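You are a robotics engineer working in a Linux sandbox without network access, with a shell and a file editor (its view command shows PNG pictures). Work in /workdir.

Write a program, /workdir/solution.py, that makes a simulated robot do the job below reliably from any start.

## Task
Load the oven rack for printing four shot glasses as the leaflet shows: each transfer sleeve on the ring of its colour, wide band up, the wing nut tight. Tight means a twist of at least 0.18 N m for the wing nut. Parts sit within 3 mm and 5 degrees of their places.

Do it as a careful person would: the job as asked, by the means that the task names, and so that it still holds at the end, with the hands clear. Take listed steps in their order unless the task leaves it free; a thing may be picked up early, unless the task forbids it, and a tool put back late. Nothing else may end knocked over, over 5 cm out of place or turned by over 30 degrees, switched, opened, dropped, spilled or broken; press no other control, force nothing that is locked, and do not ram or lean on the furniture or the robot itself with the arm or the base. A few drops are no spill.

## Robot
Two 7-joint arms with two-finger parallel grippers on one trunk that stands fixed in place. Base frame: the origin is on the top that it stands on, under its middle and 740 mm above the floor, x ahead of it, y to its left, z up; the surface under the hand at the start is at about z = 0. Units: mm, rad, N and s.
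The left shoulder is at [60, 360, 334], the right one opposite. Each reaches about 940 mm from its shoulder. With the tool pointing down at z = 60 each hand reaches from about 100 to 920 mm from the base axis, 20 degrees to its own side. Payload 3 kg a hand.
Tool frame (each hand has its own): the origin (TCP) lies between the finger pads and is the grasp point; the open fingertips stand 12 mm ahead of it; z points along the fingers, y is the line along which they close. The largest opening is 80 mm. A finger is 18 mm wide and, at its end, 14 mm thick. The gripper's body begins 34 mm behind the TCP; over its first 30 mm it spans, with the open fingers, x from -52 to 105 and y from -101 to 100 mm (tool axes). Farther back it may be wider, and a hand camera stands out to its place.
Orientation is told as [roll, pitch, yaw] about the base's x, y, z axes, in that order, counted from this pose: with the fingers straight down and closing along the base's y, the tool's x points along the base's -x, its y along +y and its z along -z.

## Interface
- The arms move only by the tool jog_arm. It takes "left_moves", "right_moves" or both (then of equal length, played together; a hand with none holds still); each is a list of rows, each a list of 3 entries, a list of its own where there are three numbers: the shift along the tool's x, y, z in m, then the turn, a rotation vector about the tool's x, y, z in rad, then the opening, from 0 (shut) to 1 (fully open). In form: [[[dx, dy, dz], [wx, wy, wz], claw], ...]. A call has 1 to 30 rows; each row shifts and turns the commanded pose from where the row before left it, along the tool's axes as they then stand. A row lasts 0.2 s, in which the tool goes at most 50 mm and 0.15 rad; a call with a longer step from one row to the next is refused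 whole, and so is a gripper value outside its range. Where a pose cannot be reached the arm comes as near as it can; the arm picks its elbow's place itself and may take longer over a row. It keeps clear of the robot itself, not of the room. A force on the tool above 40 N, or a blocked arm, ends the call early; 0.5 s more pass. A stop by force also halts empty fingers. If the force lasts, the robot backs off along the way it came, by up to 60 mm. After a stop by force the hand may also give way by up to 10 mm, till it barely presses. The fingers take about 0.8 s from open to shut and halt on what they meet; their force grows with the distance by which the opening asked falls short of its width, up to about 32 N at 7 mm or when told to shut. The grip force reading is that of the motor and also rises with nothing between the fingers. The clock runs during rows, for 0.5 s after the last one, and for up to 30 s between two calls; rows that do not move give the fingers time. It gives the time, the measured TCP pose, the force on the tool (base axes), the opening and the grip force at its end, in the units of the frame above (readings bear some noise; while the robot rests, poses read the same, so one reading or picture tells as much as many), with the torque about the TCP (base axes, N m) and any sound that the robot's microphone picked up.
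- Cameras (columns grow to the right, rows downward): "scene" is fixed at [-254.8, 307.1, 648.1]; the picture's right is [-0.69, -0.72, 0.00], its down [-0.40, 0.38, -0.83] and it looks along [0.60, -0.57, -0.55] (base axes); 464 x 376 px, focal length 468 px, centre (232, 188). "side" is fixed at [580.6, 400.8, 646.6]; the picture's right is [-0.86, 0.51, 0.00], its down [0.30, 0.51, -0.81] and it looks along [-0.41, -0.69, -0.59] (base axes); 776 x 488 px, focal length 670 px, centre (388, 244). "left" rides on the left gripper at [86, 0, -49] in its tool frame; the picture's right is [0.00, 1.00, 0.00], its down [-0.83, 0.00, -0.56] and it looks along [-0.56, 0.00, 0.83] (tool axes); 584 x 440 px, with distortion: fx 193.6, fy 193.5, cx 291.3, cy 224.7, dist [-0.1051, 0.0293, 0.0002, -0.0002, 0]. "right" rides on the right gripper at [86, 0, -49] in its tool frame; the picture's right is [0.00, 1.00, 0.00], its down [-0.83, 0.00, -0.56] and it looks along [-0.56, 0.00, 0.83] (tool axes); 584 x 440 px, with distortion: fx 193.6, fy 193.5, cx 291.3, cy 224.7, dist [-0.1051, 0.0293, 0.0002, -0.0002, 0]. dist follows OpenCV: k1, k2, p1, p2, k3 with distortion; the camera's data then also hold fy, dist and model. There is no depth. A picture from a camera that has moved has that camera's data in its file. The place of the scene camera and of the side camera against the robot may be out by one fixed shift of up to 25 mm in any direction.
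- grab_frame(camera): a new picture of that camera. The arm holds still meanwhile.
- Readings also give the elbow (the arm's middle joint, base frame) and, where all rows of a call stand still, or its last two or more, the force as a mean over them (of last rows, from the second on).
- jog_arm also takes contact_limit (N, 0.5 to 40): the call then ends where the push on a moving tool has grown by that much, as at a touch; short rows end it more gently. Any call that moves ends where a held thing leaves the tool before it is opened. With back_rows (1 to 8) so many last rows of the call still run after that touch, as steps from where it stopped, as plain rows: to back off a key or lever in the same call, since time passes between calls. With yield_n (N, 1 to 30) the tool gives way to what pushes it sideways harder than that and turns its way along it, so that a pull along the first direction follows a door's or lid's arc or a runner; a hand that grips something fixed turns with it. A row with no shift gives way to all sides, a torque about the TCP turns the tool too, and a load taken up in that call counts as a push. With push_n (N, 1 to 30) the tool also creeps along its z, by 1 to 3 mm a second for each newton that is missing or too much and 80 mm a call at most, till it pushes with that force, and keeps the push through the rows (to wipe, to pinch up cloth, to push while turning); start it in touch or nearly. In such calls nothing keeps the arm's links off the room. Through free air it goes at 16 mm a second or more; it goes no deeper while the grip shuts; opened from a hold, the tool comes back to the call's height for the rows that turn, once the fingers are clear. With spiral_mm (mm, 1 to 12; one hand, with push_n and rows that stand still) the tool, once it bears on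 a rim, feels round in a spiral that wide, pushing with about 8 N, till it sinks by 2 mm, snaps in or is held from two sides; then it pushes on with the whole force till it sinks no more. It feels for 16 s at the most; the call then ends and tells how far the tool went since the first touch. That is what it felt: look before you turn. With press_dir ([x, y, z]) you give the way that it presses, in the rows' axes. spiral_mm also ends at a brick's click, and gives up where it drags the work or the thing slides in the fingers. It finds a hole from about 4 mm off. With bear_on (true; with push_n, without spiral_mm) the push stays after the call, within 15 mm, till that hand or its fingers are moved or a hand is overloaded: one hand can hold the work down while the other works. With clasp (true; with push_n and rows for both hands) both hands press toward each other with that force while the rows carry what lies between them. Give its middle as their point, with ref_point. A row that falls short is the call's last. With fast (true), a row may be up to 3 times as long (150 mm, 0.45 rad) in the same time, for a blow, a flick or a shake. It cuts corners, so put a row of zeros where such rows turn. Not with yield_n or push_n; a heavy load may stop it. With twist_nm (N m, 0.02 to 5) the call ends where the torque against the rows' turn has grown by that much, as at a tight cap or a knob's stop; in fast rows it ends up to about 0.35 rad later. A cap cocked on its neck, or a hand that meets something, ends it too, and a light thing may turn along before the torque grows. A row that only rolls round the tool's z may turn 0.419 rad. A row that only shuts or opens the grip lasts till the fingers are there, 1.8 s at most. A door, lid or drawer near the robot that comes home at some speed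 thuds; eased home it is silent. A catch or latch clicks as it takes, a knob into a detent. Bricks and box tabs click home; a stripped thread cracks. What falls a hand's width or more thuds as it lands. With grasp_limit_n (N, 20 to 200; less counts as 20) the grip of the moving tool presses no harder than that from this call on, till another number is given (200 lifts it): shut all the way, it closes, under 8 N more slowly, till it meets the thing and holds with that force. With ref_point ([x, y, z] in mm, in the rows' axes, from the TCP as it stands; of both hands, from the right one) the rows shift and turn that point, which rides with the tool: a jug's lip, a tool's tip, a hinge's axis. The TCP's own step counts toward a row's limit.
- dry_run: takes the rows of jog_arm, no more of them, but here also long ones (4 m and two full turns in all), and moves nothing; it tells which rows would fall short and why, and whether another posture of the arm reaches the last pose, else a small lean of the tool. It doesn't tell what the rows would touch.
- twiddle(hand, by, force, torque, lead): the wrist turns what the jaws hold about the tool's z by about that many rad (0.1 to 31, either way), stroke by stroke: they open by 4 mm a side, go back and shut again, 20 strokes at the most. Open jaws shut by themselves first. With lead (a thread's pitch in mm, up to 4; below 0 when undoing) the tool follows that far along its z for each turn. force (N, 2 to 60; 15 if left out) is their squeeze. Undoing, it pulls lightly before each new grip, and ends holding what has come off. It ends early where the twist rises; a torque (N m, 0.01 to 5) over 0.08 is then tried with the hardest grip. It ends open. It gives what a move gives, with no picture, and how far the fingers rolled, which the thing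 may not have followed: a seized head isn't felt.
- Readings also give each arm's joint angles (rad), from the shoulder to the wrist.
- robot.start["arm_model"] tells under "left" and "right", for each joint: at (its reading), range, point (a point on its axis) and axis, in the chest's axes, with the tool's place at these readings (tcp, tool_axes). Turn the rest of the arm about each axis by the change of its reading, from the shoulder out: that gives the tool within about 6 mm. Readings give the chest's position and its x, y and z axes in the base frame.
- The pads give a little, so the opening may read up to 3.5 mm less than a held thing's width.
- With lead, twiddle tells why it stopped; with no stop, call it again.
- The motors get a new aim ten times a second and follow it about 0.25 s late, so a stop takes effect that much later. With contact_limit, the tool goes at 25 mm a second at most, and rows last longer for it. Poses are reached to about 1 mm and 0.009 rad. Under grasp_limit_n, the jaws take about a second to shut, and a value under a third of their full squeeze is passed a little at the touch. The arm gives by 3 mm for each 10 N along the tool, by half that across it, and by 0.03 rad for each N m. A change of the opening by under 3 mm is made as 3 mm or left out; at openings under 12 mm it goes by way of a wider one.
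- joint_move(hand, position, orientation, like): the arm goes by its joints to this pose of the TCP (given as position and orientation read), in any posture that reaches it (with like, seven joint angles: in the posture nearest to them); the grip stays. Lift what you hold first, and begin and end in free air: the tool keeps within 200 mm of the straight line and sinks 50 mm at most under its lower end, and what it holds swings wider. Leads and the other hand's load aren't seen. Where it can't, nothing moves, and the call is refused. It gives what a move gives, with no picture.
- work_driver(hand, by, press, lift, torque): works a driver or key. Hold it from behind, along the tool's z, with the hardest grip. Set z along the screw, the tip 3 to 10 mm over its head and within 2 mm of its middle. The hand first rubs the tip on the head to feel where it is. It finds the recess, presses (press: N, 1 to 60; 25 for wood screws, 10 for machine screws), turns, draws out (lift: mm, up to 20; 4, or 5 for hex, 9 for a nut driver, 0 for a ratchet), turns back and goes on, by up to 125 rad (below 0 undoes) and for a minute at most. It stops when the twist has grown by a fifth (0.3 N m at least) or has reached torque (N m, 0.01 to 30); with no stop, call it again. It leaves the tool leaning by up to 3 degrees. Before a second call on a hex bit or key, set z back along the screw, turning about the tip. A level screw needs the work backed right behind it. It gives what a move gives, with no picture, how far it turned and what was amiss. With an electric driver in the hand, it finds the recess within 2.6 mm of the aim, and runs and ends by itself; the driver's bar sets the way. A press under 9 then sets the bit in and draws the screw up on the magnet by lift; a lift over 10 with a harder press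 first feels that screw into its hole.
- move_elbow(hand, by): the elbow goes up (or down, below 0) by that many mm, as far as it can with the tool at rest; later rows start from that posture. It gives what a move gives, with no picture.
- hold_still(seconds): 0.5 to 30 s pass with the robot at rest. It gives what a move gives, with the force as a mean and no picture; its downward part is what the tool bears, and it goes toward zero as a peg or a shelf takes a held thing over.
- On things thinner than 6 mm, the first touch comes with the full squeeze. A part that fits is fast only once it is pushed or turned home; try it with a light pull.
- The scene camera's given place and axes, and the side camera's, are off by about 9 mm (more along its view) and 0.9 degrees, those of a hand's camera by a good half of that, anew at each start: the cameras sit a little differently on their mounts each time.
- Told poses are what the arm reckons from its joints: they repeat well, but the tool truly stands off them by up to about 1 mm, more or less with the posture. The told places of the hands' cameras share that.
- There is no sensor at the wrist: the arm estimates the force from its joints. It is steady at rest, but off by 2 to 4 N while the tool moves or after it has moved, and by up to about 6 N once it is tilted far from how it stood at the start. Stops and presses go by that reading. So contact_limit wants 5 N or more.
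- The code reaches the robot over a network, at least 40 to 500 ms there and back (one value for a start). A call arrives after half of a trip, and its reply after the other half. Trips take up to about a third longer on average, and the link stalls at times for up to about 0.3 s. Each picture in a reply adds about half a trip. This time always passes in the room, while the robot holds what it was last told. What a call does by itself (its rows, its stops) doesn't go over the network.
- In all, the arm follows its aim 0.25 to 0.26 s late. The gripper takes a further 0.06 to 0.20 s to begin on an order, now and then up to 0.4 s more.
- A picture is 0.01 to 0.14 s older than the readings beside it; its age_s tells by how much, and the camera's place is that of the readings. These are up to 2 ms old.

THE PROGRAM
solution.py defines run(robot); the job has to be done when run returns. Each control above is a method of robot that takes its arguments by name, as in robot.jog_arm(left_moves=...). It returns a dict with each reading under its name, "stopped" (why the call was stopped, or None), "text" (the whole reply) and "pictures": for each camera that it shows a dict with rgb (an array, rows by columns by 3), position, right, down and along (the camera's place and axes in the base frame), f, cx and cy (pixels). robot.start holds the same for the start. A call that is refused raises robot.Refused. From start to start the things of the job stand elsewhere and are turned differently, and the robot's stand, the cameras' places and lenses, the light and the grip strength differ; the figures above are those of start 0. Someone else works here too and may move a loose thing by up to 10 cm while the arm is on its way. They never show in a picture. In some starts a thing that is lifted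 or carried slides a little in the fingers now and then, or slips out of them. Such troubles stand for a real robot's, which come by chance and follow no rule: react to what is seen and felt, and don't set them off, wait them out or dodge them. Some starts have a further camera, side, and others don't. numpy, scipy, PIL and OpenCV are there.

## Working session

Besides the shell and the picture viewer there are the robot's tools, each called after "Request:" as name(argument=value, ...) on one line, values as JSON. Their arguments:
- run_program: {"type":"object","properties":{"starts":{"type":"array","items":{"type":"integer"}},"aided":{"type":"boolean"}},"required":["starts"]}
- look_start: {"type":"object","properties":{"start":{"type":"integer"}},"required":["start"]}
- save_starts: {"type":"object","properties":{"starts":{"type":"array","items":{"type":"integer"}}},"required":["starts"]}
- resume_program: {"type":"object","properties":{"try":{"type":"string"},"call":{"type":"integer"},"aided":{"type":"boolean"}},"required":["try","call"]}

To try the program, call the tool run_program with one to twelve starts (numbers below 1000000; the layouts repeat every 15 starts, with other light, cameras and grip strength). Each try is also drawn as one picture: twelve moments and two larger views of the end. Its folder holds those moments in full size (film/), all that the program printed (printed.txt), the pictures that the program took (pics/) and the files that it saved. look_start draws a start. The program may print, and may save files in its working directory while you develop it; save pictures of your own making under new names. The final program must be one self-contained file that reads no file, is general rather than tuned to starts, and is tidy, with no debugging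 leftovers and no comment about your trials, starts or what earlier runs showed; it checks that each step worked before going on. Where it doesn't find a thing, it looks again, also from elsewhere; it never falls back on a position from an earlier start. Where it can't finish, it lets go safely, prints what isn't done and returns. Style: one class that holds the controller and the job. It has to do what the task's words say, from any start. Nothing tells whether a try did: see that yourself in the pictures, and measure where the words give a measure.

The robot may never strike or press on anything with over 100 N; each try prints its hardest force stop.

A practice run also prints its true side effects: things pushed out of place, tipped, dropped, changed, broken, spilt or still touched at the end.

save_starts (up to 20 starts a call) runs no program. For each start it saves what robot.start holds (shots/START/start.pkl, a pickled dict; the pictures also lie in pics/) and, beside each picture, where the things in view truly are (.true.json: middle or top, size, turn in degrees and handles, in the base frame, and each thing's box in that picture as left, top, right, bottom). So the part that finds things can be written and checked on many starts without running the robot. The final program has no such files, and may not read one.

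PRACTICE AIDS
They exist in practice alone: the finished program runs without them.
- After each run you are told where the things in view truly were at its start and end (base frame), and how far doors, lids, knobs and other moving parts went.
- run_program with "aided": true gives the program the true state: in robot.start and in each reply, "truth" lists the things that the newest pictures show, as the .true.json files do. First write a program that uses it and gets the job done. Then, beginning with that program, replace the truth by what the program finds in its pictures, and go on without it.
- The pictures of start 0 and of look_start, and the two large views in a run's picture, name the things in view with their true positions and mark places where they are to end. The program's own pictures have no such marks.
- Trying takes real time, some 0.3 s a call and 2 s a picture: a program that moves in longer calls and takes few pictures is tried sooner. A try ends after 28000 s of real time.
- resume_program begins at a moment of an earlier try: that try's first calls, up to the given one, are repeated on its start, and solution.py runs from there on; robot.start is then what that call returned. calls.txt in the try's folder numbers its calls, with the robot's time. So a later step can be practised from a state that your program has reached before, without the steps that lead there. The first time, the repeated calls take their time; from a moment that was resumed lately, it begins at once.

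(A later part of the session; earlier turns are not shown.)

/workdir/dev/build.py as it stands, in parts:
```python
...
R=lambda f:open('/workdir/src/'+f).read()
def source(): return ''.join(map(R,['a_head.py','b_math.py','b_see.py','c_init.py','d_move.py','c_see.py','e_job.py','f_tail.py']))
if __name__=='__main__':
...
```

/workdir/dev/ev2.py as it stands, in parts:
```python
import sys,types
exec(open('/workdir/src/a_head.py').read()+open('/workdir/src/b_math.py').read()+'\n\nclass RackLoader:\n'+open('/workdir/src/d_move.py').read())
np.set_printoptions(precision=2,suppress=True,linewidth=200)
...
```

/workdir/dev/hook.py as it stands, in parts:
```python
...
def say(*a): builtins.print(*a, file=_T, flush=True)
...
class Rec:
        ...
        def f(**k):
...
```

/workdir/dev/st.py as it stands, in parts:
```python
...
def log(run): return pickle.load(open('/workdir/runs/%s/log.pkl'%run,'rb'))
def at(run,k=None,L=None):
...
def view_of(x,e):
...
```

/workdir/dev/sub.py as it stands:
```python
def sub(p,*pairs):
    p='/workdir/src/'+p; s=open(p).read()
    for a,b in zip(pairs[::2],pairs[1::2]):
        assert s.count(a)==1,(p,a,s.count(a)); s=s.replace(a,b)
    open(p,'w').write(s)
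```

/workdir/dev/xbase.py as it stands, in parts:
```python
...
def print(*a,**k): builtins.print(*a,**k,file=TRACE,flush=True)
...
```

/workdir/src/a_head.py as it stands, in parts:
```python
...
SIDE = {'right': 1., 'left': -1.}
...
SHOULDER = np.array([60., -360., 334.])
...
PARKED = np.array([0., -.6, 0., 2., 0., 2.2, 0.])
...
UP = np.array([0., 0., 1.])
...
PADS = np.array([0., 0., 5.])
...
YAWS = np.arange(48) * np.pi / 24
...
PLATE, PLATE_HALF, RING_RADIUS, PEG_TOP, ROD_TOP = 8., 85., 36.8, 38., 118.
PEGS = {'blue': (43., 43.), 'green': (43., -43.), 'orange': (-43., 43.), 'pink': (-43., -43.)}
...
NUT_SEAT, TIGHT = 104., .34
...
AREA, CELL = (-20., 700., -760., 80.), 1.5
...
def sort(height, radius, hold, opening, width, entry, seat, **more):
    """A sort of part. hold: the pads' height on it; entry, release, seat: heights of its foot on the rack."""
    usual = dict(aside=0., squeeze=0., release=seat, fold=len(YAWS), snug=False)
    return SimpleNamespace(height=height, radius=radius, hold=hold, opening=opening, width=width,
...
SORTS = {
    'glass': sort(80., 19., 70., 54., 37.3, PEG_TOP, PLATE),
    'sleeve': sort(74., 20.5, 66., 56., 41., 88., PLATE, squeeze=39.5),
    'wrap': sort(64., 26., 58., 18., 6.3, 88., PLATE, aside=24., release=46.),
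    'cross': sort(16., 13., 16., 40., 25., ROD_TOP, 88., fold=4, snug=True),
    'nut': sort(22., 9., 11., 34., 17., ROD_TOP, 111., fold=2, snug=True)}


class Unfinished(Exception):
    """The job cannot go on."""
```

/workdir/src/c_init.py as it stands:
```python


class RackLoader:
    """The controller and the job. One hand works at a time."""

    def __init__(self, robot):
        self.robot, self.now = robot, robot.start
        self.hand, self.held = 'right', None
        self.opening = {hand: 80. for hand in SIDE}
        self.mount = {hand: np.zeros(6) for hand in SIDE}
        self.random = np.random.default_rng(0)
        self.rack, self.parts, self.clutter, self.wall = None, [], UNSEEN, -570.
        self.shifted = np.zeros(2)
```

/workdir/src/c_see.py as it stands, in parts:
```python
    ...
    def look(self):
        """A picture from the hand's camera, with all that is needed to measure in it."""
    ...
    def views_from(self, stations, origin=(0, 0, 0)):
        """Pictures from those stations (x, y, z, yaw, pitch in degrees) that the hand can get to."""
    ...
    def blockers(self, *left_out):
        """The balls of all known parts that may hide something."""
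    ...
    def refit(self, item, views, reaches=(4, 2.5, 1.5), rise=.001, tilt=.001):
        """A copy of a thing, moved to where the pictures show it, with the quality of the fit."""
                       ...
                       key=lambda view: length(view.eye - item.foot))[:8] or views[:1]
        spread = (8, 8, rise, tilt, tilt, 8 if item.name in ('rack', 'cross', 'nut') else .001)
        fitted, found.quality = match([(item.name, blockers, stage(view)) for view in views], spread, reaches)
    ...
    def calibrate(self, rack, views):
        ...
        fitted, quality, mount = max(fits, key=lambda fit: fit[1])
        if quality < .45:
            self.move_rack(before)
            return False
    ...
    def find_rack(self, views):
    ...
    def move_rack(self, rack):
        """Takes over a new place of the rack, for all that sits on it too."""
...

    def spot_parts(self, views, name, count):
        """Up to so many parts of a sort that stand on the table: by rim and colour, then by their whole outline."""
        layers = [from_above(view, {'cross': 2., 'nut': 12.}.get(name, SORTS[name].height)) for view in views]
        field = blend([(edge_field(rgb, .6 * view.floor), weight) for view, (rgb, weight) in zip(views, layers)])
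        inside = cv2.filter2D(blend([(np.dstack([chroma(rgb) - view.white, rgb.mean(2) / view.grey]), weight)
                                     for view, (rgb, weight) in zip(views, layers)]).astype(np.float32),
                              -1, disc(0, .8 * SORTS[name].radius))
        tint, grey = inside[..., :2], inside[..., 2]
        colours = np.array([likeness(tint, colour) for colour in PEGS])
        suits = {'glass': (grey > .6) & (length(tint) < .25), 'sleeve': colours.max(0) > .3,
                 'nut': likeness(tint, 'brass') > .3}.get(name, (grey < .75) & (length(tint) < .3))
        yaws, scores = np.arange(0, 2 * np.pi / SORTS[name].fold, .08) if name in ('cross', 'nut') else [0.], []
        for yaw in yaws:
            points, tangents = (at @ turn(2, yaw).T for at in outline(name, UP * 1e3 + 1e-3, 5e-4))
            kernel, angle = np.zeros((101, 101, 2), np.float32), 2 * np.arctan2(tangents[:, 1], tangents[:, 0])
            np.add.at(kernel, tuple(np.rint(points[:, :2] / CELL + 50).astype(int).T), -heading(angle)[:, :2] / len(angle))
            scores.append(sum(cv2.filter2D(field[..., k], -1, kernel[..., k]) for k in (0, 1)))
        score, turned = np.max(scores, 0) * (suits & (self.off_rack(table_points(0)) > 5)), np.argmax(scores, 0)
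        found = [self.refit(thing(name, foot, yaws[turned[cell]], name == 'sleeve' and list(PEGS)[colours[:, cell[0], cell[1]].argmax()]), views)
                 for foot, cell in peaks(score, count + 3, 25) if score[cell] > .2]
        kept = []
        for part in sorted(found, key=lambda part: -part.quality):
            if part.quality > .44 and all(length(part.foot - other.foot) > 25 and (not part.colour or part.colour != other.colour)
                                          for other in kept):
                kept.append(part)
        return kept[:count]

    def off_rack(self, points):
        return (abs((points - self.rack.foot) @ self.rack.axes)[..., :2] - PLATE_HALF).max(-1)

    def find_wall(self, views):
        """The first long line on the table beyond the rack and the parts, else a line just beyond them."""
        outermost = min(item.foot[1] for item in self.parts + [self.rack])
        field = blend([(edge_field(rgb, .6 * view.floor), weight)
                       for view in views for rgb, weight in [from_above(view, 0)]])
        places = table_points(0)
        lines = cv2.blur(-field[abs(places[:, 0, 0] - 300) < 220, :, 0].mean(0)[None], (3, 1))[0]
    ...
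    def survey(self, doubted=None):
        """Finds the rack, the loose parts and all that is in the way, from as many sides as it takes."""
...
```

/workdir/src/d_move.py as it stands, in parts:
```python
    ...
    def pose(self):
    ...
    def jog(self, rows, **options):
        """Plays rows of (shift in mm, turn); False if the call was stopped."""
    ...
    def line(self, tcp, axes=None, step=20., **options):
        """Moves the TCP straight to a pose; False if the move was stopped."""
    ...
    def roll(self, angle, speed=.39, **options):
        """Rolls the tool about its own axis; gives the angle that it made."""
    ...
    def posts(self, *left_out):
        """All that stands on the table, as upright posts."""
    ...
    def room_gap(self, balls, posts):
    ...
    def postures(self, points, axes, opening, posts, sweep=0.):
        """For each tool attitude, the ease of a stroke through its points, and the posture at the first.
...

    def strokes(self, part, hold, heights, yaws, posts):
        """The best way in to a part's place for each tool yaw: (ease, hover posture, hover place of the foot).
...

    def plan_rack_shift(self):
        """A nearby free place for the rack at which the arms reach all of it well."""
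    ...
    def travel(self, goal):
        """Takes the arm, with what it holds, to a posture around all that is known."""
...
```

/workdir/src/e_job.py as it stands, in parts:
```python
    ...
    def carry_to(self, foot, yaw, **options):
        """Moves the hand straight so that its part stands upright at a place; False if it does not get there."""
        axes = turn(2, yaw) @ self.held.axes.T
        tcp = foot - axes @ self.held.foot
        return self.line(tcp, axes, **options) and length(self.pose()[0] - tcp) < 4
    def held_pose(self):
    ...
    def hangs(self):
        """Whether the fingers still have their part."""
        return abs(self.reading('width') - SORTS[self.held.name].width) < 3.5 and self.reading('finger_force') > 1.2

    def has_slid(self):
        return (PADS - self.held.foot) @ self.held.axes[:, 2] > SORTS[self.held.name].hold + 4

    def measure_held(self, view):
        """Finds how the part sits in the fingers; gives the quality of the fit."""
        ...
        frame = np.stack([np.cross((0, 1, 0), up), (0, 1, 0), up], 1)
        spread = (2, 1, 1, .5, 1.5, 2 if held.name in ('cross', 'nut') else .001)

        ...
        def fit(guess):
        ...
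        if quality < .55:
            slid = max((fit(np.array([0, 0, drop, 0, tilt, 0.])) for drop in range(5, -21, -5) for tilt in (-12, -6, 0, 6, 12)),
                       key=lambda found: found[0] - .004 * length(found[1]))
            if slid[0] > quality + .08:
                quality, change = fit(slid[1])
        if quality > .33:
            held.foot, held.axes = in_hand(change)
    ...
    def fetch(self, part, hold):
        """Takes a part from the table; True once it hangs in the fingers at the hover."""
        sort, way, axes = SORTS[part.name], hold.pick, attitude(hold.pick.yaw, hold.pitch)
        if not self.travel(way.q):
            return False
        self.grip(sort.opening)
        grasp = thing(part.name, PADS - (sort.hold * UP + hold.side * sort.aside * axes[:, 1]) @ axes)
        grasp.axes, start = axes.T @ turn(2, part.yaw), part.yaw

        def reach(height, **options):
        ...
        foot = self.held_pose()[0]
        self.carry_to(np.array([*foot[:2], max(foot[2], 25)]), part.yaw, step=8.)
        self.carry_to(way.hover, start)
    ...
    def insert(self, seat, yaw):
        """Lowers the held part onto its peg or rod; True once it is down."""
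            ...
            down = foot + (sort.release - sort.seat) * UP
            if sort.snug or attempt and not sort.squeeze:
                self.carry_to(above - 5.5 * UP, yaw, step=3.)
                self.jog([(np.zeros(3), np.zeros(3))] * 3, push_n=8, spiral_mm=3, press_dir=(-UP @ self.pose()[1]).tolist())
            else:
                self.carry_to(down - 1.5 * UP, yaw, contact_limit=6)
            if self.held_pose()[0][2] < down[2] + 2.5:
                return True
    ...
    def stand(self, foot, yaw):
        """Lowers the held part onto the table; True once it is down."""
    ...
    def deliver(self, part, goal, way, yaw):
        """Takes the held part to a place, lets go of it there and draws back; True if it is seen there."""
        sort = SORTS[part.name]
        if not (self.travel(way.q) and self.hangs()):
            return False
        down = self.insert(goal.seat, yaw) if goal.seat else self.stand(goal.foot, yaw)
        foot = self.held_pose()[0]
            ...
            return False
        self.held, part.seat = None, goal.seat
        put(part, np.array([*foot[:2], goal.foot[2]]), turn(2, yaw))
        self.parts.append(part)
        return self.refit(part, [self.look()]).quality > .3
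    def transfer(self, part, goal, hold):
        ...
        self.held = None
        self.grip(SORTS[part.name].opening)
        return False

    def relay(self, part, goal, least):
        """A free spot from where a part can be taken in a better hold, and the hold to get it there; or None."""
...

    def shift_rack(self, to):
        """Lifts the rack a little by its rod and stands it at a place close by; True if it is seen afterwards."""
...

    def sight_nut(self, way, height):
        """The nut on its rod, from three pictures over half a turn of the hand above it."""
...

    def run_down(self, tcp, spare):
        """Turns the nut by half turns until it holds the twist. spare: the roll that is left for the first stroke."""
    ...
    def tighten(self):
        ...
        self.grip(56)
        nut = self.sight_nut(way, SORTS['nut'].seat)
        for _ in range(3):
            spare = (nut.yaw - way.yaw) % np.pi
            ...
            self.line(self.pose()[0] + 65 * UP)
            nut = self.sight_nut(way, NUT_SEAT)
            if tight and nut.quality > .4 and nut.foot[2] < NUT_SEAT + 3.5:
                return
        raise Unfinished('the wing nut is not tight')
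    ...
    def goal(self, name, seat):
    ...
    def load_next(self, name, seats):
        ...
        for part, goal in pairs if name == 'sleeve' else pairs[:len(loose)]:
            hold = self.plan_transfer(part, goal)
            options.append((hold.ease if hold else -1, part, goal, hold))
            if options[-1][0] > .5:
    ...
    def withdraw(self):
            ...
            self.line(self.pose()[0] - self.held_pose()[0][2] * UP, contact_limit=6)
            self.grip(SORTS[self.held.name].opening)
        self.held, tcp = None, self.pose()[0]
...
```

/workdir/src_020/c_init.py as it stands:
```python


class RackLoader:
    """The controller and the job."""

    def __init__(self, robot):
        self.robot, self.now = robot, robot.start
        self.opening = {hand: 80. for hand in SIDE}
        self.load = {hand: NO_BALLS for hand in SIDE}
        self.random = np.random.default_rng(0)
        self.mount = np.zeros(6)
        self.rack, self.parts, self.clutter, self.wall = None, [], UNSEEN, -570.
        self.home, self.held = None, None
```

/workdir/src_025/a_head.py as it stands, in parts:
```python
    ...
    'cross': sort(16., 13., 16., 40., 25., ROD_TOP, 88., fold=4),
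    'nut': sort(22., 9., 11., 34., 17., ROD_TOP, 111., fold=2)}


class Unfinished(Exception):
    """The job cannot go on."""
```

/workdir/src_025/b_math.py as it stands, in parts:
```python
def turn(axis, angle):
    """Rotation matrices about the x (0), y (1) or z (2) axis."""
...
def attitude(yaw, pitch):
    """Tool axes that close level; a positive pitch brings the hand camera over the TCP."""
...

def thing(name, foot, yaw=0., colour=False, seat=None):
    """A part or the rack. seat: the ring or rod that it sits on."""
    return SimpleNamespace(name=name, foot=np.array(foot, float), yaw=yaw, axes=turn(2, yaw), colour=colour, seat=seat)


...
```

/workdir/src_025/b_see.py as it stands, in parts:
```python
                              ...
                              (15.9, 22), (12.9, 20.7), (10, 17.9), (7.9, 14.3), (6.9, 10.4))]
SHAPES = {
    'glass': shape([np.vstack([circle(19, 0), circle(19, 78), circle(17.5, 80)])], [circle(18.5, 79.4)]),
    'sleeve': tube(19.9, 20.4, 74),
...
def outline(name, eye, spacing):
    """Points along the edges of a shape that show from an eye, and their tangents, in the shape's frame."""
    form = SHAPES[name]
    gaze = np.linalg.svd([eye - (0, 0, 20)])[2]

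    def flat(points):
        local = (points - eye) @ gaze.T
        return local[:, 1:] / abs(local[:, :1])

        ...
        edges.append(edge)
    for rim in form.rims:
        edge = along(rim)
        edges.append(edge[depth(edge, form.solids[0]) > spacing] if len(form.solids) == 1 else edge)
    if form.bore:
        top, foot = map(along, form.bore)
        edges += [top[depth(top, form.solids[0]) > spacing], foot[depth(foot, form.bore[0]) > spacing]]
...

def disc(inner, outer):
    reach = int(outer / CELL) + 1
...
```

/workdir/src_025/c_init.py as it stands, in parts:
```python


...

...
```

```bash
cd /workdir; python dev/tr.py 027_start20 93 114 all | grep -v "pic \[\|< aim" | sed 's/< refit <rack.*> \[view\].*= /rack /; s/(right hand)//' | cut -c1-150;  python dev/tr.py 026_start1 79 89 all | grep "STOP\|TRUTH\|aim" | cut -c1-150
```

```text
 TRUTH white shot glass [327.0, -517.0, 146.0] yaw -94.0 tilt 1 [105.0, 186.0] 
 < measure_held view = [0.47 [0.29 0.42 -0.01 -0.36 -0.13 0.]] 
 < fetch = True (6s) 
 > deliver <glass [290.13 -531.76 0.] y-0 q0.72> <glass [324.73 -345.12 8.6] y-3 @blue> {yaw=5.71 ease=1.39 hover=[358.44 -366.65 105.]} 5.32 
 #94 joint r t126 [467.4, -473.0, 309.5] [-21, 0, -6] F [-0.8, 0.3, -3.5] Tz 0.1 w 37.6 21.2 q [-1.6, -1.4, 1.2, 2.5, 0.9, 1.4, -0.8] 
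 #95 joint r t128 [360.3, -368.7, 179.4] [0, 34, -33] F [-0.8, 0.3, -1.7] Tz 0.04 w 37.6 20.6 q [-1.6, -1.2, 1.4, 2.5, 1.0, 1.8, -0.5] 
 > insert blue 5.32 
 TRUTH white shot glass [358.0, -366.0, 146.0] yaw -149.0 tilt 0 [106.0, 186.0] 
 < measure_held view = [0.56 [-0.05 0.7 0.15 0.34 -4.04 0.]] 
 < refit <rack [279.85 -386.16 0.6] y-3 q0.82> = <rack [279.81 -385.95 0.18] y-2 q0.90> 
 #97 jog_a r t130 [327.4, -346.7, 118.7] [0, 39, -33] F [0.6, -0.3, -0.4] Tz -0.03 w 37.6 21.7 
 TRUTH white shot glass [322.0, -343.0, 85.0] yaw -149.0 tilt 4 [43.0, 127.0] 
 < measure_held view = [0.55 [-0.2 -0.87 -0.41 -0.03 -0.28 0.]] 
 < refit <rack [279.81 -385.95 0.18] y-2 q0.90> = <rack [279.9 -386.32 0.66] y-2 q0.85> 
 #99 jog_a r t130 [326.7, -347.8, 119.6] [0, 39, -33] F [1.7, 0.5, -2.4] Tz 0.02 w 37.6 20.7 
 < measure_held view = [0.59 [0.17 0.46 -0.3 -0.02 0.18 0.]] 
 < refit <rack [279.9 -386.32 0.66] y-2 q0.85> = <rack [280.18 -386.36 0.48] y-2 q0.87> 
 #101 jog_a r t132 [327.3, -346.9, 120.1] [1, 39, -32] F [0.4, 0.8, -1.8] Tz -0.06 w 37.6 20.7 
 TRUTH white shot glass [322.0, -343.0, 87.0] yaw -149.0 tilt 5 [45.0, 129.0] 
 < measure_held view = [0.58 [-0.2 -0.01 0.28 0.1 0.08 -0.]] 
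 < refit <rack [280.18 -386.36 0.48] y-2 q0.87> = <rack [280.09 -386.11 0.57] y-2 q0.86> 
 #103 jog_a r t132 [326.6, -347.7, 119.9] [0, 39, -33] F [2.0, 0.4, -2.5] Tz -0.02 w 37.6 20.2 
 #104 jog_a r t134 [326.2, -347.3, 112.8] [0, 39, -33] F [1.0, 1.5, -0.1] Tz 0.1 w 37.6 20.9 {'contact_limit': 6} STOP row 1 : contact asked; the comm
 #105 jog_a r t134 [328.0, -347.2, 119.5] [0, 39, -33] F [0.3, -2.2, -1.7] Tz -0.24 w 37.6 21.3 
 < measure_held view = [0.57 [0.04 -0.31 0.06 0.14 0.07 0.]] 
 < refit <rack [280.09 -386.11 0.57] y-2 q0.86> = <rack [280.05 -386.23 0.48] y-2 q0.87> 
 #107 jog_a r t135 [328.0, -347.2, 119.5] [0, 39, -33] F [0.4, -2.2, -1.7] Tz -0.24 w 37.6 20.8 
 < measure_held view = [0.64 [-0.47 -0.06 0.87 -0.21 4.1 -0.]] 
 < refit <rack [280.05 -386.23 0.48] y-2 q0.87> = <rack [280.02 -386.23 0.38] y-2 q0.87> 
 #109 jog_a r t137 [326.7, -347.7, 119.3] [0, 34, -32] F [1.0, -0.8, -1.5] Tz 0.0 w 37.6 21.5 
 TRUTH white shot glass [324.0, -345.0, 86.0] yaw -149.0 tilt 0 [46.0, 126.0] 
 < measure_held view = [0.61 [-0.24 0.2 0.3 0. -0.18 -0.]] 
 < refit <rack [280.02 -386.23 0.38] y-2 q0.87> = <rack [279.88 -386.22 0.7] y-2 q0.87> 
 #111 jog_a r t138 [327.2, -347.0, 119.3] [0, 34, -33] F [1.1, -0.3, -1.6] Tz 0.01 w 37.6 21.1 
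 < measure_held view = [0.59 [-0.08 -0.15 -0.4 0.03 -0.01 -0.]] 
 < refit <rack [279.88 -386.22 0.7] y-2 q0.87> = <rack [279.93 -386.23 0.42] y-2 q0.88> 
 #113 jog_a r t139 [327.6, -347.0, 113.5] [0, 34, -33] F [-0.5, -0.7, -2.5] Tz 0.05 w 37.6 21.0 
 #114 jog_a r t159 [327.6, -346.9, 81.2] [0, 35, -33] F [-0.9, 1.7, 6.1] Tz 0.13 w 37.6 21.4 {'push_n': 8, 'spiral_mm': 3, 'press_dir': [-0.5605087544
 < insert = True (23s) 
 TRUTH white shot glass [370.0, -380.0, 145.0] yaw -95.0 tilt 1 [105.0, 185.0] 
 < aim blue = [336.08 -357.75 8.12] 
 TRUTH white shot glass [336.0, -357.0, 85.0] yaw -94.0 tilt 1 [45.0, 126.0] 
 < aim blue = [336.33 -357.73 8.07] 
 < aim blue = [336.08 -357.84 7.95] 
 #85 jog_a r t130 [339.1, -359.5, 109.2] [-1, 34, -34] F [1.4, -0.2, -0.4] Tz -0.03 w 37.3 30.9 {'contact_limit': 6} STOP row 1 (right hand): contact 
 < aim blue = [336.31 -357.77 7.98] 
```

```bash
cd /workdir; cat > tmp/t6.py <<'EOF'
exec(open('/workdir/dev/st.py').read())
run='027_start15'; L=log(run); x=at(run,None,L)
part=[p for p in x.parts if p.name=='sleeve' and not p.seat][0]; posts=x.posts(part); print(part.foot,x.wall)
near=posts[length(posts[:,:2]-part.foot[:2])<140]; print(near[np.argsort(-near[:,3])][:40].round().astype(int).tolist())
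Y=np.radians(np.arange(0,360,2.5))
for hold in (66,70):
  for pitch in (-30,-20,-10,0,15,26,34,42,50,58,66,76):
    axes=attitude(Y,np.radians(pitch)); tcp=part.foot+hold*UP-apply(axes,PADS)
    g=x.room_gap(placed(hand_balls('right',56),axes,tcp),posts)
    k=g.argmax(); pts=np.stack([tcp+60*UP,tcp],1); e,q=x.postures(pts,axes,56,posts)
    print(hold,pitch,'gap %.1f yaw %.0f'%(g[k],np.degrees(Y[k])),'ease %.2f'%e.max(),np.degrees(Y[e.argmax()]))
EOF
python tmp/t6.py
```

```text
[ 561.91 -537.79   -0.  ] -589.0
[[649, -442, 19, 210], [638, -472, 17, 182], [623, -432, 17, 172], [617, -484, 14, 138], [612, -456, 14, 131], [606, -414, 14, 128], [597, -480, 13, 108], [598, -441, 13, 107], [590, -457, 11, 89], [585, -427, 11, 87], [579, -444, 11, 76], [582, -410, 10, 75], [581, -470, 10, 69], [576, -487, 10, 62], [569, -420, 9, 54], [570, -460, 9, 49], [563, -401, 9, 46], [565, -436, 9, 44], [565, -476, 8, 40], [564, -448, 8, 40], [557, -414, 8, 34], [562, -489, 8, 29], [555, -460, 7, 26]]
66 -30 gap -18.5 yaw 318 ease -1.00 0.0
66 -20 gap -11.4 yaw 262 ease -1.00 0.0
66 -10 gap 0.2 yaw 268 ease -0.05 267.5
66 0 gap -3.5 yaw 285 ease -1.00 0.0
66 15 gap -19.1 yaw 48 ease -1.00 0.0
66 26 gap -16.7 yaw 60 ease -1.00 0.0
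66 34 gap -18.0 yaw 135 ease -1.00 0.0
66 42 gap -14.3 yaw 140 ease -1.00 0.0
66 50 gap -12.3 yaw 140 ease -1.00 0.0
66 58 gap -12.8 yaw 145 ease -1.00 0.0
66 66 gap -10.3 yaw 142 ease -1.00 0.0
66 76 gap -9.6 yaw 145 ease -1.00 0.0
70 -30 gap -18.5 yaw 318 ease -1.00 0.0
70 -20 gap -9.3 yaw 262 ease -1.00 0.0
70 -10 gap 2.3 yaw 268 ease 0.20 267.5
70 0 gap -3.5 yaw 285 ease -1.00 0.0
70 15 gap -19.1 yaw 48 ease -1.00 0.0
70 26 gap -13.9 yaw 63 ease -1.00 0.0
70 34 gap -18.0 yaw 135 ease -1.00 0.0
70 42 gap -14.3 yaw 140 ease -1.00 0.0
70 50 gap -11.8 yaw 140 ease -1.00 0.0
70 58 gap -12.4 yaw 140 ease -1.00 0.0
70 66 gap -10.3 yaw 142 ease -1.00 0.0
70 76 gap -9.0 yaw 145 ease -1.00 0.0
```

```bash
cd /workdir; cp -r src src_027; cat > tmp/ed3.py <<'EOF'
import sys; sys.path.insert(0,'dev')
from sub import sub
sub('a_head.py',
"usual = dict(aside=0., squeeze=0., release=seat, fold=len(YAWS), snug=False)","usual = dict(aside=0., squeeze=0., release=seat, fold=len(YAWS), soft=False)",
"88., PLATE, squeeze=39.5),","88., PLATE, squeeze=39.5, soft=True),",
"aside=24., release=46.),","aside=24., release=46., soft=True),",
"fold=4, snug=True)","fold=4)",
"fold=2, snug=True)}\n",'''fold=2)}

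# Holds, the best first. On a standing part: the tool's pitch against it, in degrees. On a part that lies on its side:
# the pads' share of its height, and that pitch. There a wrap is taken across, not by its wall.
PITCHES = (34, 42, 26, 50, 15, 58, 0, 66, 76, 86, -10, -20)
LYING_HOLDS = ((.8, 68), (.8, 78), (.8, -50), (.8, -56), (.8, 88), (.65, -48), (.6, 80),
               (.5, 105), (.5, -75), (.2, 105), (.2, -90), (.2, 124), (.2, -105))
ACROSS = dict(aside=0., opening=68., width=50., squeeze=48.)
''')
sub('b_math.py',
'''def thing(name, foot, yaw=0., colour=False, seat=None):
    """A part or the rack. seat: the ring or rod that it sits on."""
    return SimpleNamespace(name=name, foot=np.array(foot, float), yaw=yaw, axes=turn(2, yaw), colour=colour, seat=seat)
''','''def thing(name, foot, yaw=0., lean=0., colour=False, seat=None):
    """A part or the rack. lean: a quarter turn if it lies on its side; seat: the ring or rod that it sits on."""
    return SimpleNamespace(name=name, foot=np.array(foot, float), yaw=yaw, lean=lean, axes=turn(2, yaw) @ turn(1, lean),
                           colour=colour, seat=seat)


def lying(name, middle, yaw, colour=False):
    """A round part on its side on the table, with its top toward the yaw."""
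    sort = SORTS[name]
    return thing(name, np.array([*middle[:2], sort.radius]) - heading(yaw) * sort.height / 2, yaw, np.pi / 2, colour)


def middle_of(part):
    return part.foot + part.axes[:, 2] * SORTS[part.name].height / 2


def holds(part):
    """The ways to hold a part, the best first: how it is gripped, at which pitch, and by which wall."""
    sort = SORTS[part.name]
    grips = [(sort, pitch) for pitch in PITCHES]
    if part.lean:
        grips = [(SimpleNamespace(**{**vars(sort), **(ACROSS if sort.aside else {}), 'hold': share * sort.height}), pitch)
                 for share, pitch in LYING_HOLDS]
    return [SimpleNamespace(sort=grip, pitch=np.radians(pitch), side=side, rank=rank)
            for rank, (grip, pitch) in enumerate(grips) for side in ((1, -1) if grip.aside else (0,))]
''')
sub('b_see.py',
'''    form = SHAPES[name]
    gaze =''','''    form = SHAPES[name]
    if name in ROUND and eye[2] < 0:
        mirror, top = np.array([1, 1, -1]), SORTS[name].height * UP
        points, tangents = outline(name, top + eye * mirror, spacing)
        return top + points * mirror, tangents * mirror
    gaze =''',
'''    for rim in form.rims:
        edge = along(rim)''','''    for rim in form.rims if eye[2] > form.rims[0][0, 2] else ():
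        edge = along(rim)''',
'''    if form.bore:
''','''    if form.bore and eye[2] > form.bore[0][0, 2]:
''',
'''SHAPES = {
''','''BRASS = np.vstack([circle(6.6, 12, count=12), [(side * x, 0, z) for side in (-1, 1) for x, z in
                                               ((11, 8), (11, 15), (14, 10), (14, 18), (17, 12), (17, 19), (18.5, 16))]])
ROUND = ('glass', 'sleeve', 'wrap')
SHAPES = {
''')
s=open('src/d_move.py').read()
a=s.index('    def strokes('); b=s.index('    def plan_rack_shift(')
s=s[:a]+'''    def strokes(self, part, hold, posts):
        """The best way in to a part's place for each tool yaw: its ease, and the posture and the part's foot at the hover."""
        sort, yaws, pitch = hold.sort, part.yaw + YAWS, hold.pitch
        if part.lean:
            yaws, pitch = np.array([part.yaw + np.pi * (pitch > 0)]), pitch - np.sign(pitch) * part.lean
        heights = (max(105, 165 - sort.hold * np.cos(part.lean)), part.foot[2] + 25, part.foot[2])
        if part.seat:
            heights = (max(105, sort.entry + 30), sort.entry + 8, sort.release)
        axes = attitude(yaws, pitch)
        to_tcp = sort.hold * part.axes[:, 2] + hold.side * sort.aside * axes[..., 1] - apply(axes, PADS)
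        around = posts[length(posts[:, :2] - part.foot[:2]) > 8]
        load = placed(part_balls(part.name), part.axes, np.zeros(3))
        ways = [SimpleNamespace(yaw=yaw, pitch=pitch, ease=-9.) for yaw in yaws]
        for out in (40, 0, 80):
            feet = np.tile([[*part.foot[:2], z] for z in heights], (len(yaws), 1, 1))
            feet[:, 0] += out * heading(yaws)
            eases, postures = self.postures(feet + to_tcp[:, None], axes, sort.opening, around)
            gaps = post_gap(placed(load, np.eye(3), np.linspace(feet[:, 1], feet[:, 0], 6)), around)
            eases[gaps.min(0) < np.minimum(gaps[0] - 1, 8)] = -1
            for way, ease, q, hover in zip(ways, eases, postures, feet[:, 0]):
                if ease > way.ease + .1:
                    way.ease, way.q, way.hover = ease, q, hover
            if sum(way.ease > .8 for way in ways) > len(ways) / 7:
                break
        return ways

    def plan_transfer(self, part, goal, *left_out):
        """One hold that suits both the part's place and the goal, with the ways in to both; or None."""
        posts, best, fits = self.posts(part, *left_out), None, True
        if part.name not in ROUND:
            fits = abs(fold(YAWS[:, None] - YAWS, 2 * np.pi / SORTS[part.name].fold)) < .01
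        if part.name == 'nut':
            fits = (abs(fold(YAWS[:, None], np.pi)) < .53) & (fits | bool(goal.seat))
        for hold in holds(part):
            if best and best.worth > .58 - .03 * hold.rank and hold.rank > best.rank:
                break
            picks = self.strokes(part, hold, posts)
            if max(way.ease for way in picks) <= 0:
                continue
            places = self.strokes(goal, hold, posts)
            pick, place = np.meshgrid(*([way.ease for way in ways] for ways in (picks, places)), indexing='ij')
            both = np.where(fits, np.minimum(pick, place) + .05 * (pick + place), -9)
            i, j = np.unravel_index(both.argmax(), both.shape)
            hold.pick, hold.place, hold.ease = picks[i], places[j], min(pick[i, j], place[i, j])
            hold.worth = hold.ease - .03 * hold.rank
            if hold.ease > 0 and (best is None or hold.worth > best.worth):
                best = hold
        return best

'''+s[b:]
open('src/d_move.py','w').write(s)

sub('c_see.py',
"8 if item.name in ('rack', 'cross', 'nut') else .001)","8 if item.lean or item.name not in ROUND else .001)",
"if quality < .45:\n            self.move_rack(before)","if quality < .4:\n            self.move_rack(before)",
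"yaws[turned[cell]], name == 'sleeve'","yaws[turned[cell]], 0., name == 'sleeve'")

sub('e_job.py',
'''        """Moves the hand straight so that its part stands upright at a place; False if it does not get there."""
        axes = turn(2, yaw) @ self.held.axes.T
''','''        """Moves the hand straight so that its part is square to the table at a place; False if it does not get there."""
        axes = turn(2, yaw) @ turn(1, self.held.lean) @ self.held.axes.T
''',
"SORTS[self.held.name].width","self.held.sort.width",
"> SORTS[self.held.name].hold + 4","> self.held.sort.hold + 4",
"2 if held.name in ('cross', 'nut') else .001)",".001 if held.name in ROUND else 2)",
'''            slid = max((fit(np.array([0, 0, drop, 0, tilt, 0.])) for drop in range(5, -21, -5) for tilt in (-12, -6, 0, 6, 12)),
                       key=lambda found: found[0] - .004 * length(found[1]))
            if slid[0] > quality + .08:
                quality, change = fit(slid[1])
''','''            fits = [fit(np.array([0, 0, drop, 0, tilt, 0.])) for drop in range(5, -21, -5) for tilt in (-10, 0, 10)]
            merits = [found - .004 * abs(p[2]) - .02 * abs(p[4]) for found, p in fits]
            if max(merits) > quality + .04:
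                quality, change = fit(fits[np.argmax(merits)][1])
''',
'''        sort, way, axes = SORTS[part.name], hold.pick, attitude(hold.pick.yaw, hold.pitch)
''','''        sort, way, axes = hold.sort, hold.pick, attitude(hold.pick.yaw, hold.pick.pitch)
''',
'''        grasp = thing(part.name, PADS - (sort.hold * UP + hold.side * sort.aside * axes[:, 1]) @ axes)
        grasp.axes, start = axes.T @ turn(2, part.yaw), part.yaw
''','''        grasp, start = thing(part.name, PADS, part.yaw, part.lean), part.yaw
        grasp.axes, grasp.sort = axes.T @ grasp.axes, sort
        grasp.foot = PADS - sort.hold * grasp.axes[:, 2] - (0, hold.side * sort.aside, 0)
''',
"max(foot[2], 25)]), part.yaw, step=8.)","max(foot[2], part.foot[2] + 25)]), part.yaw, step=8.)",
'''            if sort.snug or attempt and not sort.squeeze:
                self.carry_to(above - 5.5 * UP, yaw, step=3.)
                self.jog([(np.zeros(3), np.zeros(3))] * 3, push_n=8, spiral_mm=3, press_dir=(-UP @ self.pose()[1]).tolist())
            else:
                self.carry_to(down - 1.5 * UP, yaw, contact_limit=6)
''','''            if self.carry_to(above - 11 * UP, yaw, step=2.5, contact_limit=6):
                self.carry_to(down - 1.5 * UP, yaw, contact_limit=6)
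            elif attempt and not sort.soft:
                self.jog([(np.zeros(3), np.zeros(3))] * 3, push_n=8, spiral_mm=3, press_dir=(-UP @ self.pose()[1]).tolist())
                self.measure_held(self.look())
                self.carry_to(self.held_pose()[0], yaw)
''',
'''        sort = SORTS[part.name]
        if not (self.travel(way.q) and self.hangs()):
            return False
''','''        sort = self.held.sort
        if not (self.travel(way.q) and self.hangs()):
            return False
        self.held.lean = goal.lean
''',
'''        self.held, part.seat = None, goal.seat
        put(part, np.array([*foot[:2], goal.foot[2]]), turn(2, yaw))
''','''        self.held, part.seat, part.lean = None, goal.seat, goal.lean
        put(part, np.array([*foot[:2], goal.foot[2]]), turn(2, yaw) @ turn(1, goal.lean))
''',
"self.grip(SORTS[part.name].opening)","self.grip(hold.sort.opening)",
"self.grip(SORTS[self.held.name].opening)","self.grip(self.held.sort.opening)")
s=open('src/e_job.py').read()
a=s.index('    def relay('); b=s.index('    def shift_rack(')
s=s[:a]+'''    def free_spots(self, part):
        """Places on the table, well apart and in easy reach, with the most room around them."""
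        spots = table_points(0, 10).reshape(-1, 3)
        spots = spots[(abs(length((spots - SHOULDER)[:, :2]) - 350) < 130) & (self.off_rack(spots) > 45) & (spots[:, 0] > 150)]
        room = self.room_gap(np.hstack([spots + 40 * UP, np.zeros((len(spots), 1))])[:, None], self.posts(part))
        chosen = []
        for spot in spots[np.argsort(-room)][:(room > SORTS[part.name].radius + 15).sum()]:
            if all(length(spot - other) > 40 for other in chosen):
                chosen.append(spot)
        return chosen[:12]

    def relay(self, part, goal, least):
        """A free spot from where a part can be taken in a better hold, and the hold to get it there; or None.

        A part on its side is stood up, or else laid down where it can be stood up from.
        """
        stands = [thing(part.name, spot, np.arctan2(*(spot - SHOULDER)[1::-1])) for spot in self.free_spots(part)]
        stops = [(stand, goal) for stand in stands]
        if part.lean:
            stops += [(lying(part.name, stand.foot, stand.yaw + yaw), stand) for stand in stands[:4] for yaw in YAWS[::8]]
        for stop, end in stops:
            first = self.plan_transfer(part, stop)
            if first and first.ease > least:
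                second = self.plan_transfer(stop, end, part)
                if second and second.ease > least:
                    return stop, first
        return None

'''+s[b:]
a=s.index('    def sight_nut('); b=s.index('    def run_down(')
s=s[:a]+'''    def nut_views(self, way):
        """Three pictures over half a turn of the hand above the nut."""
        if not self.travel(way.q):
            raise Unfinished('the hand has no way to the wing nut')
        views = [self.look()]
        for _ in range(2):
            self.roll(np.pi / 2)
            views.append(self.look())
        return views

    def spot_nut(self, views):
        """The nut's height and yaw on its rod, by its colour."""
        yaws, feet = np.arange(0, np.pi, .05), self.rack.foot + np.outer(np.arange(92, 122, .5), UP)
        points = feet[:, None, None] + BRASS @ inverse(turn(2, yaws))
        score = np.mean([sample(likeness(chroma(view.rgb) - view.white, 'brass').astype(np.float32), project(view, points))
                         for view in views], (0, 3))
        height, yaw = np.unravel_index(cv2.GaussianBlur(score, (0, 0), 1.5).argmax(), score.shape)
        if score[height, yaw] < .6:
            raise Unfinished('the wing nut is not to be seen on its rod')
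        return thing('nut', feet[height], yaws[yaw], seat='rod')

'''+s[b:]
open('src/e_job.py','w').write(s)
sub('e_job.py',
'''        nut = self.sight_nut(way, SORTS['nut'].seat)
''','''        views = self.nut_views(way)
        self.find_rack(views)
        nut = loose = self.spot_nut(views)
''',
'''            nut = self.sight_nut(way, NUT_SEAT)
            if tight and nut.quality > .4 and nut.foot[2] < NUT_SEAT + 3.5:
''','''            nut = self.spot_nut(self.nut_views(way))
            if tight and nut.foot[2] < loose.foot[2] - 3:
''',
'''            hold = self.plan_transfer(part, goal)
            options''','''            hold = None if part.lean else self.plan_transfer(part, goal)
            options''')
EOF
python tmp/ed3.py; python dev/build.py; sed -n 1,40p dev/off.py
```

```text
1395 lines
import sys,pickle,time; sys.path.insert(0,'/workdir/dev')
import data,kin
R=lambda f:open(f).read()
import build; exec(build.source())
np.set_printoptions(precision=2,suppress=True,linewidth=220)
COL=dict(wave='blue',mountain='green',flower='pink',sunrise='orange')
def parts_of(T):
    out=[]
    for t in T:
        n=t['name'].split()[-1]
        if n in SORTS:
            yaw=np.radians(t['yaw']+45*(n=='cross'))*(n in('cross','nut'))
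            out.append(SimpleNamespace(name=n,colour=COL.get(t["name"].split()[0],False),foot=np.array([*t['centre'][:2],0.]),yaw=yaw,axes=turn(2,yaw),seat=None))
    return out
def clutter_of(T,c):
    fy=35 if c[1]>-330 else -65
    out=[[x,y,15,80] for x in np.linspace(388,488,6) for y in np.linspace(fy-50,fy+50,6)]+[[x,y,15,50] for x in np.linspace(180,335,8) for y in (fy+5,fy+25)]
    for t in T:
        if t['name']=='leaflet':
            A=turn(2,np.radians(t['yaw']+90))[:2,:2]
            out+=[[*(t['centre'][:2]+A@[-85+z*.55,y]),15,z+10] for z in range(10,280,25) for y in range(-205,210,20)]
    return np.array(out,float)
def mk(n):
    x=RackLoader.__new__(RackLoader); T=data.truth(n) if n!=2 else kin.things(2); rk=[t for t in T if 'rack' in t['name']][0]; c=np.array(rk['centre'][:2])
    x.now={'left_joint angles':PARKED,'right_joint angles':np.array([-.5,-.4,.6,2.6,.3,1.4,0])}
    x.rack=SimpleNamespace(foot=np.array([*c,0.]),yaw=np.radians(rk['yaw']+90),axes=turn(2,np.radians(rk['yaw']+90))); x.home=c.copy(); x.parts=parts_of(T); x.clutter=clutter_of(T,c)
    x.wall=-583 if c[1]>-330 else -682; x.opening={'left':80,'right':80}; x.hand='right'; x.held=None; x.shifted=np.zeros(2); x.random=np.random.default_rng(0)
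    return x
```

```bash
cd /workdir; cat > tmp/ed4.py <<'EOF'
import sys; sys.path.insert(0,'dev')
from sub import sub
sub('b_see.py',
'''def disc(inner, outer):''','''def edges_from_above(views, z):
    return blend([(edge_field(rgb, .6 * view.floor), weight) for view in views for rgb, weight in [from_above(view, z)]])


def outline_score(field, item):
    """How well the edges seen from above bear out a thing, when that is shifted from the origin to each cell."""
    points, tangents = (at @ item.axes.T for at in outline(item.name, (UP * 1e3 + 1e-3 - item.foot) @ item.axes, 5e-4))
    kernel, angle = np.zeros((101, 101, 2), np.float32), 2 * np.arctan2(tangents[:, 1], tangents[:, 0])
    cells = np.rint((points + item.foot)[:, :2] / CELL + 50).astype(int)
    np.add.at(kernel, tuple(cells.T), -heading(angle)[:, :2] / len(angle))
    return sum(cv2.filter2D(field[..., k], -1, kernel[..., k]) for k in (0, 1))


def disc(inner, outer):''')
s=open('src/c_see.py').read()
a=s.index('    def spot_parts('); b=s.index('    def off_rack(')
s=s[:a]+'''    def spot_parts(self, views, name, count):
        """Up to so many parts of a sort that stand on the table: by rim and colour, then by their whole outline."""
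        z = {'cross': 2., 'nut': 12.}.get(name, SORTS[name].height)
        inside = blend([(np.dstack([chroma(rgb) - view.white, rgb.mean(2) / view.grey]), weight)
                        for view in views for rgb, weight in [from_above(view, z)]])
        inside = cv2.filter2D(inside.astype(np.float32), -1, disc(0, .8 * SORTS[name].radius))
        tint, grey = inside[..., :2], inside[..., 2]
        colours = np.array([likeness(tint, colour) for colour in PEGS])
        suits = {'glass': (grey > .6) & (length(tint) < .25), 'sleeve': colours.max(0) > .3,
                 'nut': likeness(tint, 'brass') > .3}.get(name, (grey < .75) & (length(tint) < .3))
        yaws, field = [0.] if name in ROUND else np.arange(0, 2 * np.pi / SORTS[name].fold, .08), edges_from_above(views, z)
        scores = np.array([outline_score(field, thing(name, (0, 0, 0), yaw)) for yaw in yaws])
        score, turned, colour = scores.max(0) * (suits & (self.off_rack(table_points(0)) > 5)), scores.argmax(0), colours.argmax(0)
        found = [self.refit(thing(name, foot, yaws[turned[cell]], colour=name == 'sleeve' and list(PEGS)[colour[cell]]), views)
                 for foot, cell in peaks(score, count + 3, 25) if score[cell] > .2]
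        kept = []
        for part in sorted(found, key=lambda part: -part.quality):
            if part.quality > .44 and all(length(part.foot - other.foot) > 25 and (not part.colour or part.colour != other.colour)
                                          for other in kept):
                kept.append(part)
        return kept[:count]

    def spot_fallen(self, views, name):
        """A round part that lies on its side, either way round; or None."""
        sort, places, known = SORTS[name], table_points(0), self.blockers()
        yaws, field = np.arange(0, np.pi, .07), edges_from_above(views, sort.radius)
        scores = np.array([outline_score(field, lying(name, (0, 0), yaw)) for yaw in yaws])
        free = cKDTree(known[:, :2]).query(places[..., :2])[0] > sort.radius + 4
        score, turned = scores.max(0) * (free & (self.off_rack(places) > 5)), scores.argmax(0)
        found = [self.refit(lying(name, middle, yaws[turned[cell]]), views, (6, 4, 2.5, 1.5, 1.5))
                 for middle, cell in peaks(score, 12, 20)]
        self.dbg = [(middle_of(f), np.degrees(f.yaw), f.quality) for f in found], [score[c] for m, c in peaks(score, 12, 20)]
        part = max(found, key=lambda part: part.quality)
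        return part if part.quality > .44 else None

'''+s[b:]
open('src/c_see.py','w').write(s)
sub('c_see.py','''        field = blend([(edge_field(rgb, .6 * view.floor), weight)
                       for view in views for rgb, weight in [from_above(view, 0)]])
        places = table_points(0)
''','''        field, places = edges_from_above(views, 0), table_points(0)
''')
EOF
python tmp/ed4.py; cat >> dev/st.py <<'EOF'
_at=at
def at(run,k=None,L=None):
    x=_at(run,k,L)
    for p in x.parts+[x.rack]:
        if p is not None and not hasattr(p,'lean'): p.lean=0.
    return x
EOF
cat > tmp/t2.py <<'EOF'
exec(open('/workdir/dev/st.py').read())
run='027_start16'; L=log(run)
ks=[k for k,e in enumerate(L) if 72<=e['n']<=105 and 'survey' in e['stack']]
x=at(run,ks[-1]+1,L); views=[view_of(x,L[k]) for k in ks]
for name in ('glass','sleeve','wrap'):
    t=time.time(); f=x.spot_fallen(views,name); print(name,time.time()-t)
    for (m,y,q),s in sorted(zip(*x.dbg),key=lambda a:-a[0][2])[:5]: print('  ',m,'%.0f q%.2f s%.2f'%(y,q,s))
EOF
python tmp/t2.py
```

```text
glass 3.0092809200286865
   [ 467.47 -370.78   19.  ] 7 q0.64 s0.72
   [ 541.68 -574.56   19.  ] 89 q0.48 s0.47
   [ 454.81 -372.31   19.  ] 7 q0.46 s0.46
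   [ 490.28 -367.85   19.  ] 7 q0.39 s0.40
   [264.05 -52.75  19.  ] 88 q0.39 s0.38
sleeve 3.012829065322876
   [ 542.22 -573.98   20.5 ] 87 q0.46 s0.43
   [ 542.93 -558.17   20.5 ] 88 q0.44 s0.40
   [ 465.17 -370.34   20.5 ] 5 q0.37 s0.60
   [ 531.17 -450.48   20.5 ] 87 q0.36 s0.40
   [ 558.01 -251.02   20.5 ] 73 q0.35 s0.38
wrap 3.077540874481201
   [ 546.87 -553.6    26.  ] 87 q0.44 s0.35
   [297.45 -70.46  26.  ] 92 q0.35 s0.42
   [296.46 -51.52  26.  ] 92 q0.34 s0.36
   [295.45 -20.83  26.  ] 92 q0.34 s0.43
   [ 557.2 -264.1   26. ] 73 q0.33 s0.37
```

```bash
cd /workdir; cat > tmp/exp_tip.py <<'EOF'
for hand in SIDE:
    x.hand = hand
    x.line(np.array([*x.pose()[0][:2], max(x.pose()[0][2], 380)]))
x.travel(PARKED); x.hand = 'right'; x.survey()
for name, tilt in (('glass', 38), ('sleeve', 42), ('wrap', 55)):
    part = max((p for p in x.parts if p.name == name), key=lambda p: p.foot[0])
    stop = thing(name, part.foot, 0.)
    hold = x.plan_transfer(part, stop)
    if hold and x.fetch(part, hold):
        axes = attitude(hold.pick.yaw, hold.pitch - np.radians(tilt))
        x.line(part.foot + (hold.sort.hold + 45) * UP + 25 * heading(hold.pick.yaw), axes, contact_limit=8)
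        x.grip(hold.sort.opening + 8); x.held = None
        x.line(x.pose()[0] + 90 * UP)
        x.clutter = np.vstack([x.clutter, [(*part.foot[:2], 60, 55)]])
x.survey()
seen = {}
for e in rec.log[-16:]:
    for t in e['truth']:
        if t['tilt'] > 45 and t['name'].split()[-1] in ROUND: seen[t['name']] = t
for t in seen.values():
    say('LYING', t)
    u = heading(np.radians(t['yaw'] + 90))
    x.views_from([(*(s * 130 * u)[:2], 270, 0, 34) for s in (1, -1)], (*t['centre'][:2], 0))
EOF
python dev/build.py exp tmp/exp_tip.py
```

```text
1414 lines
```

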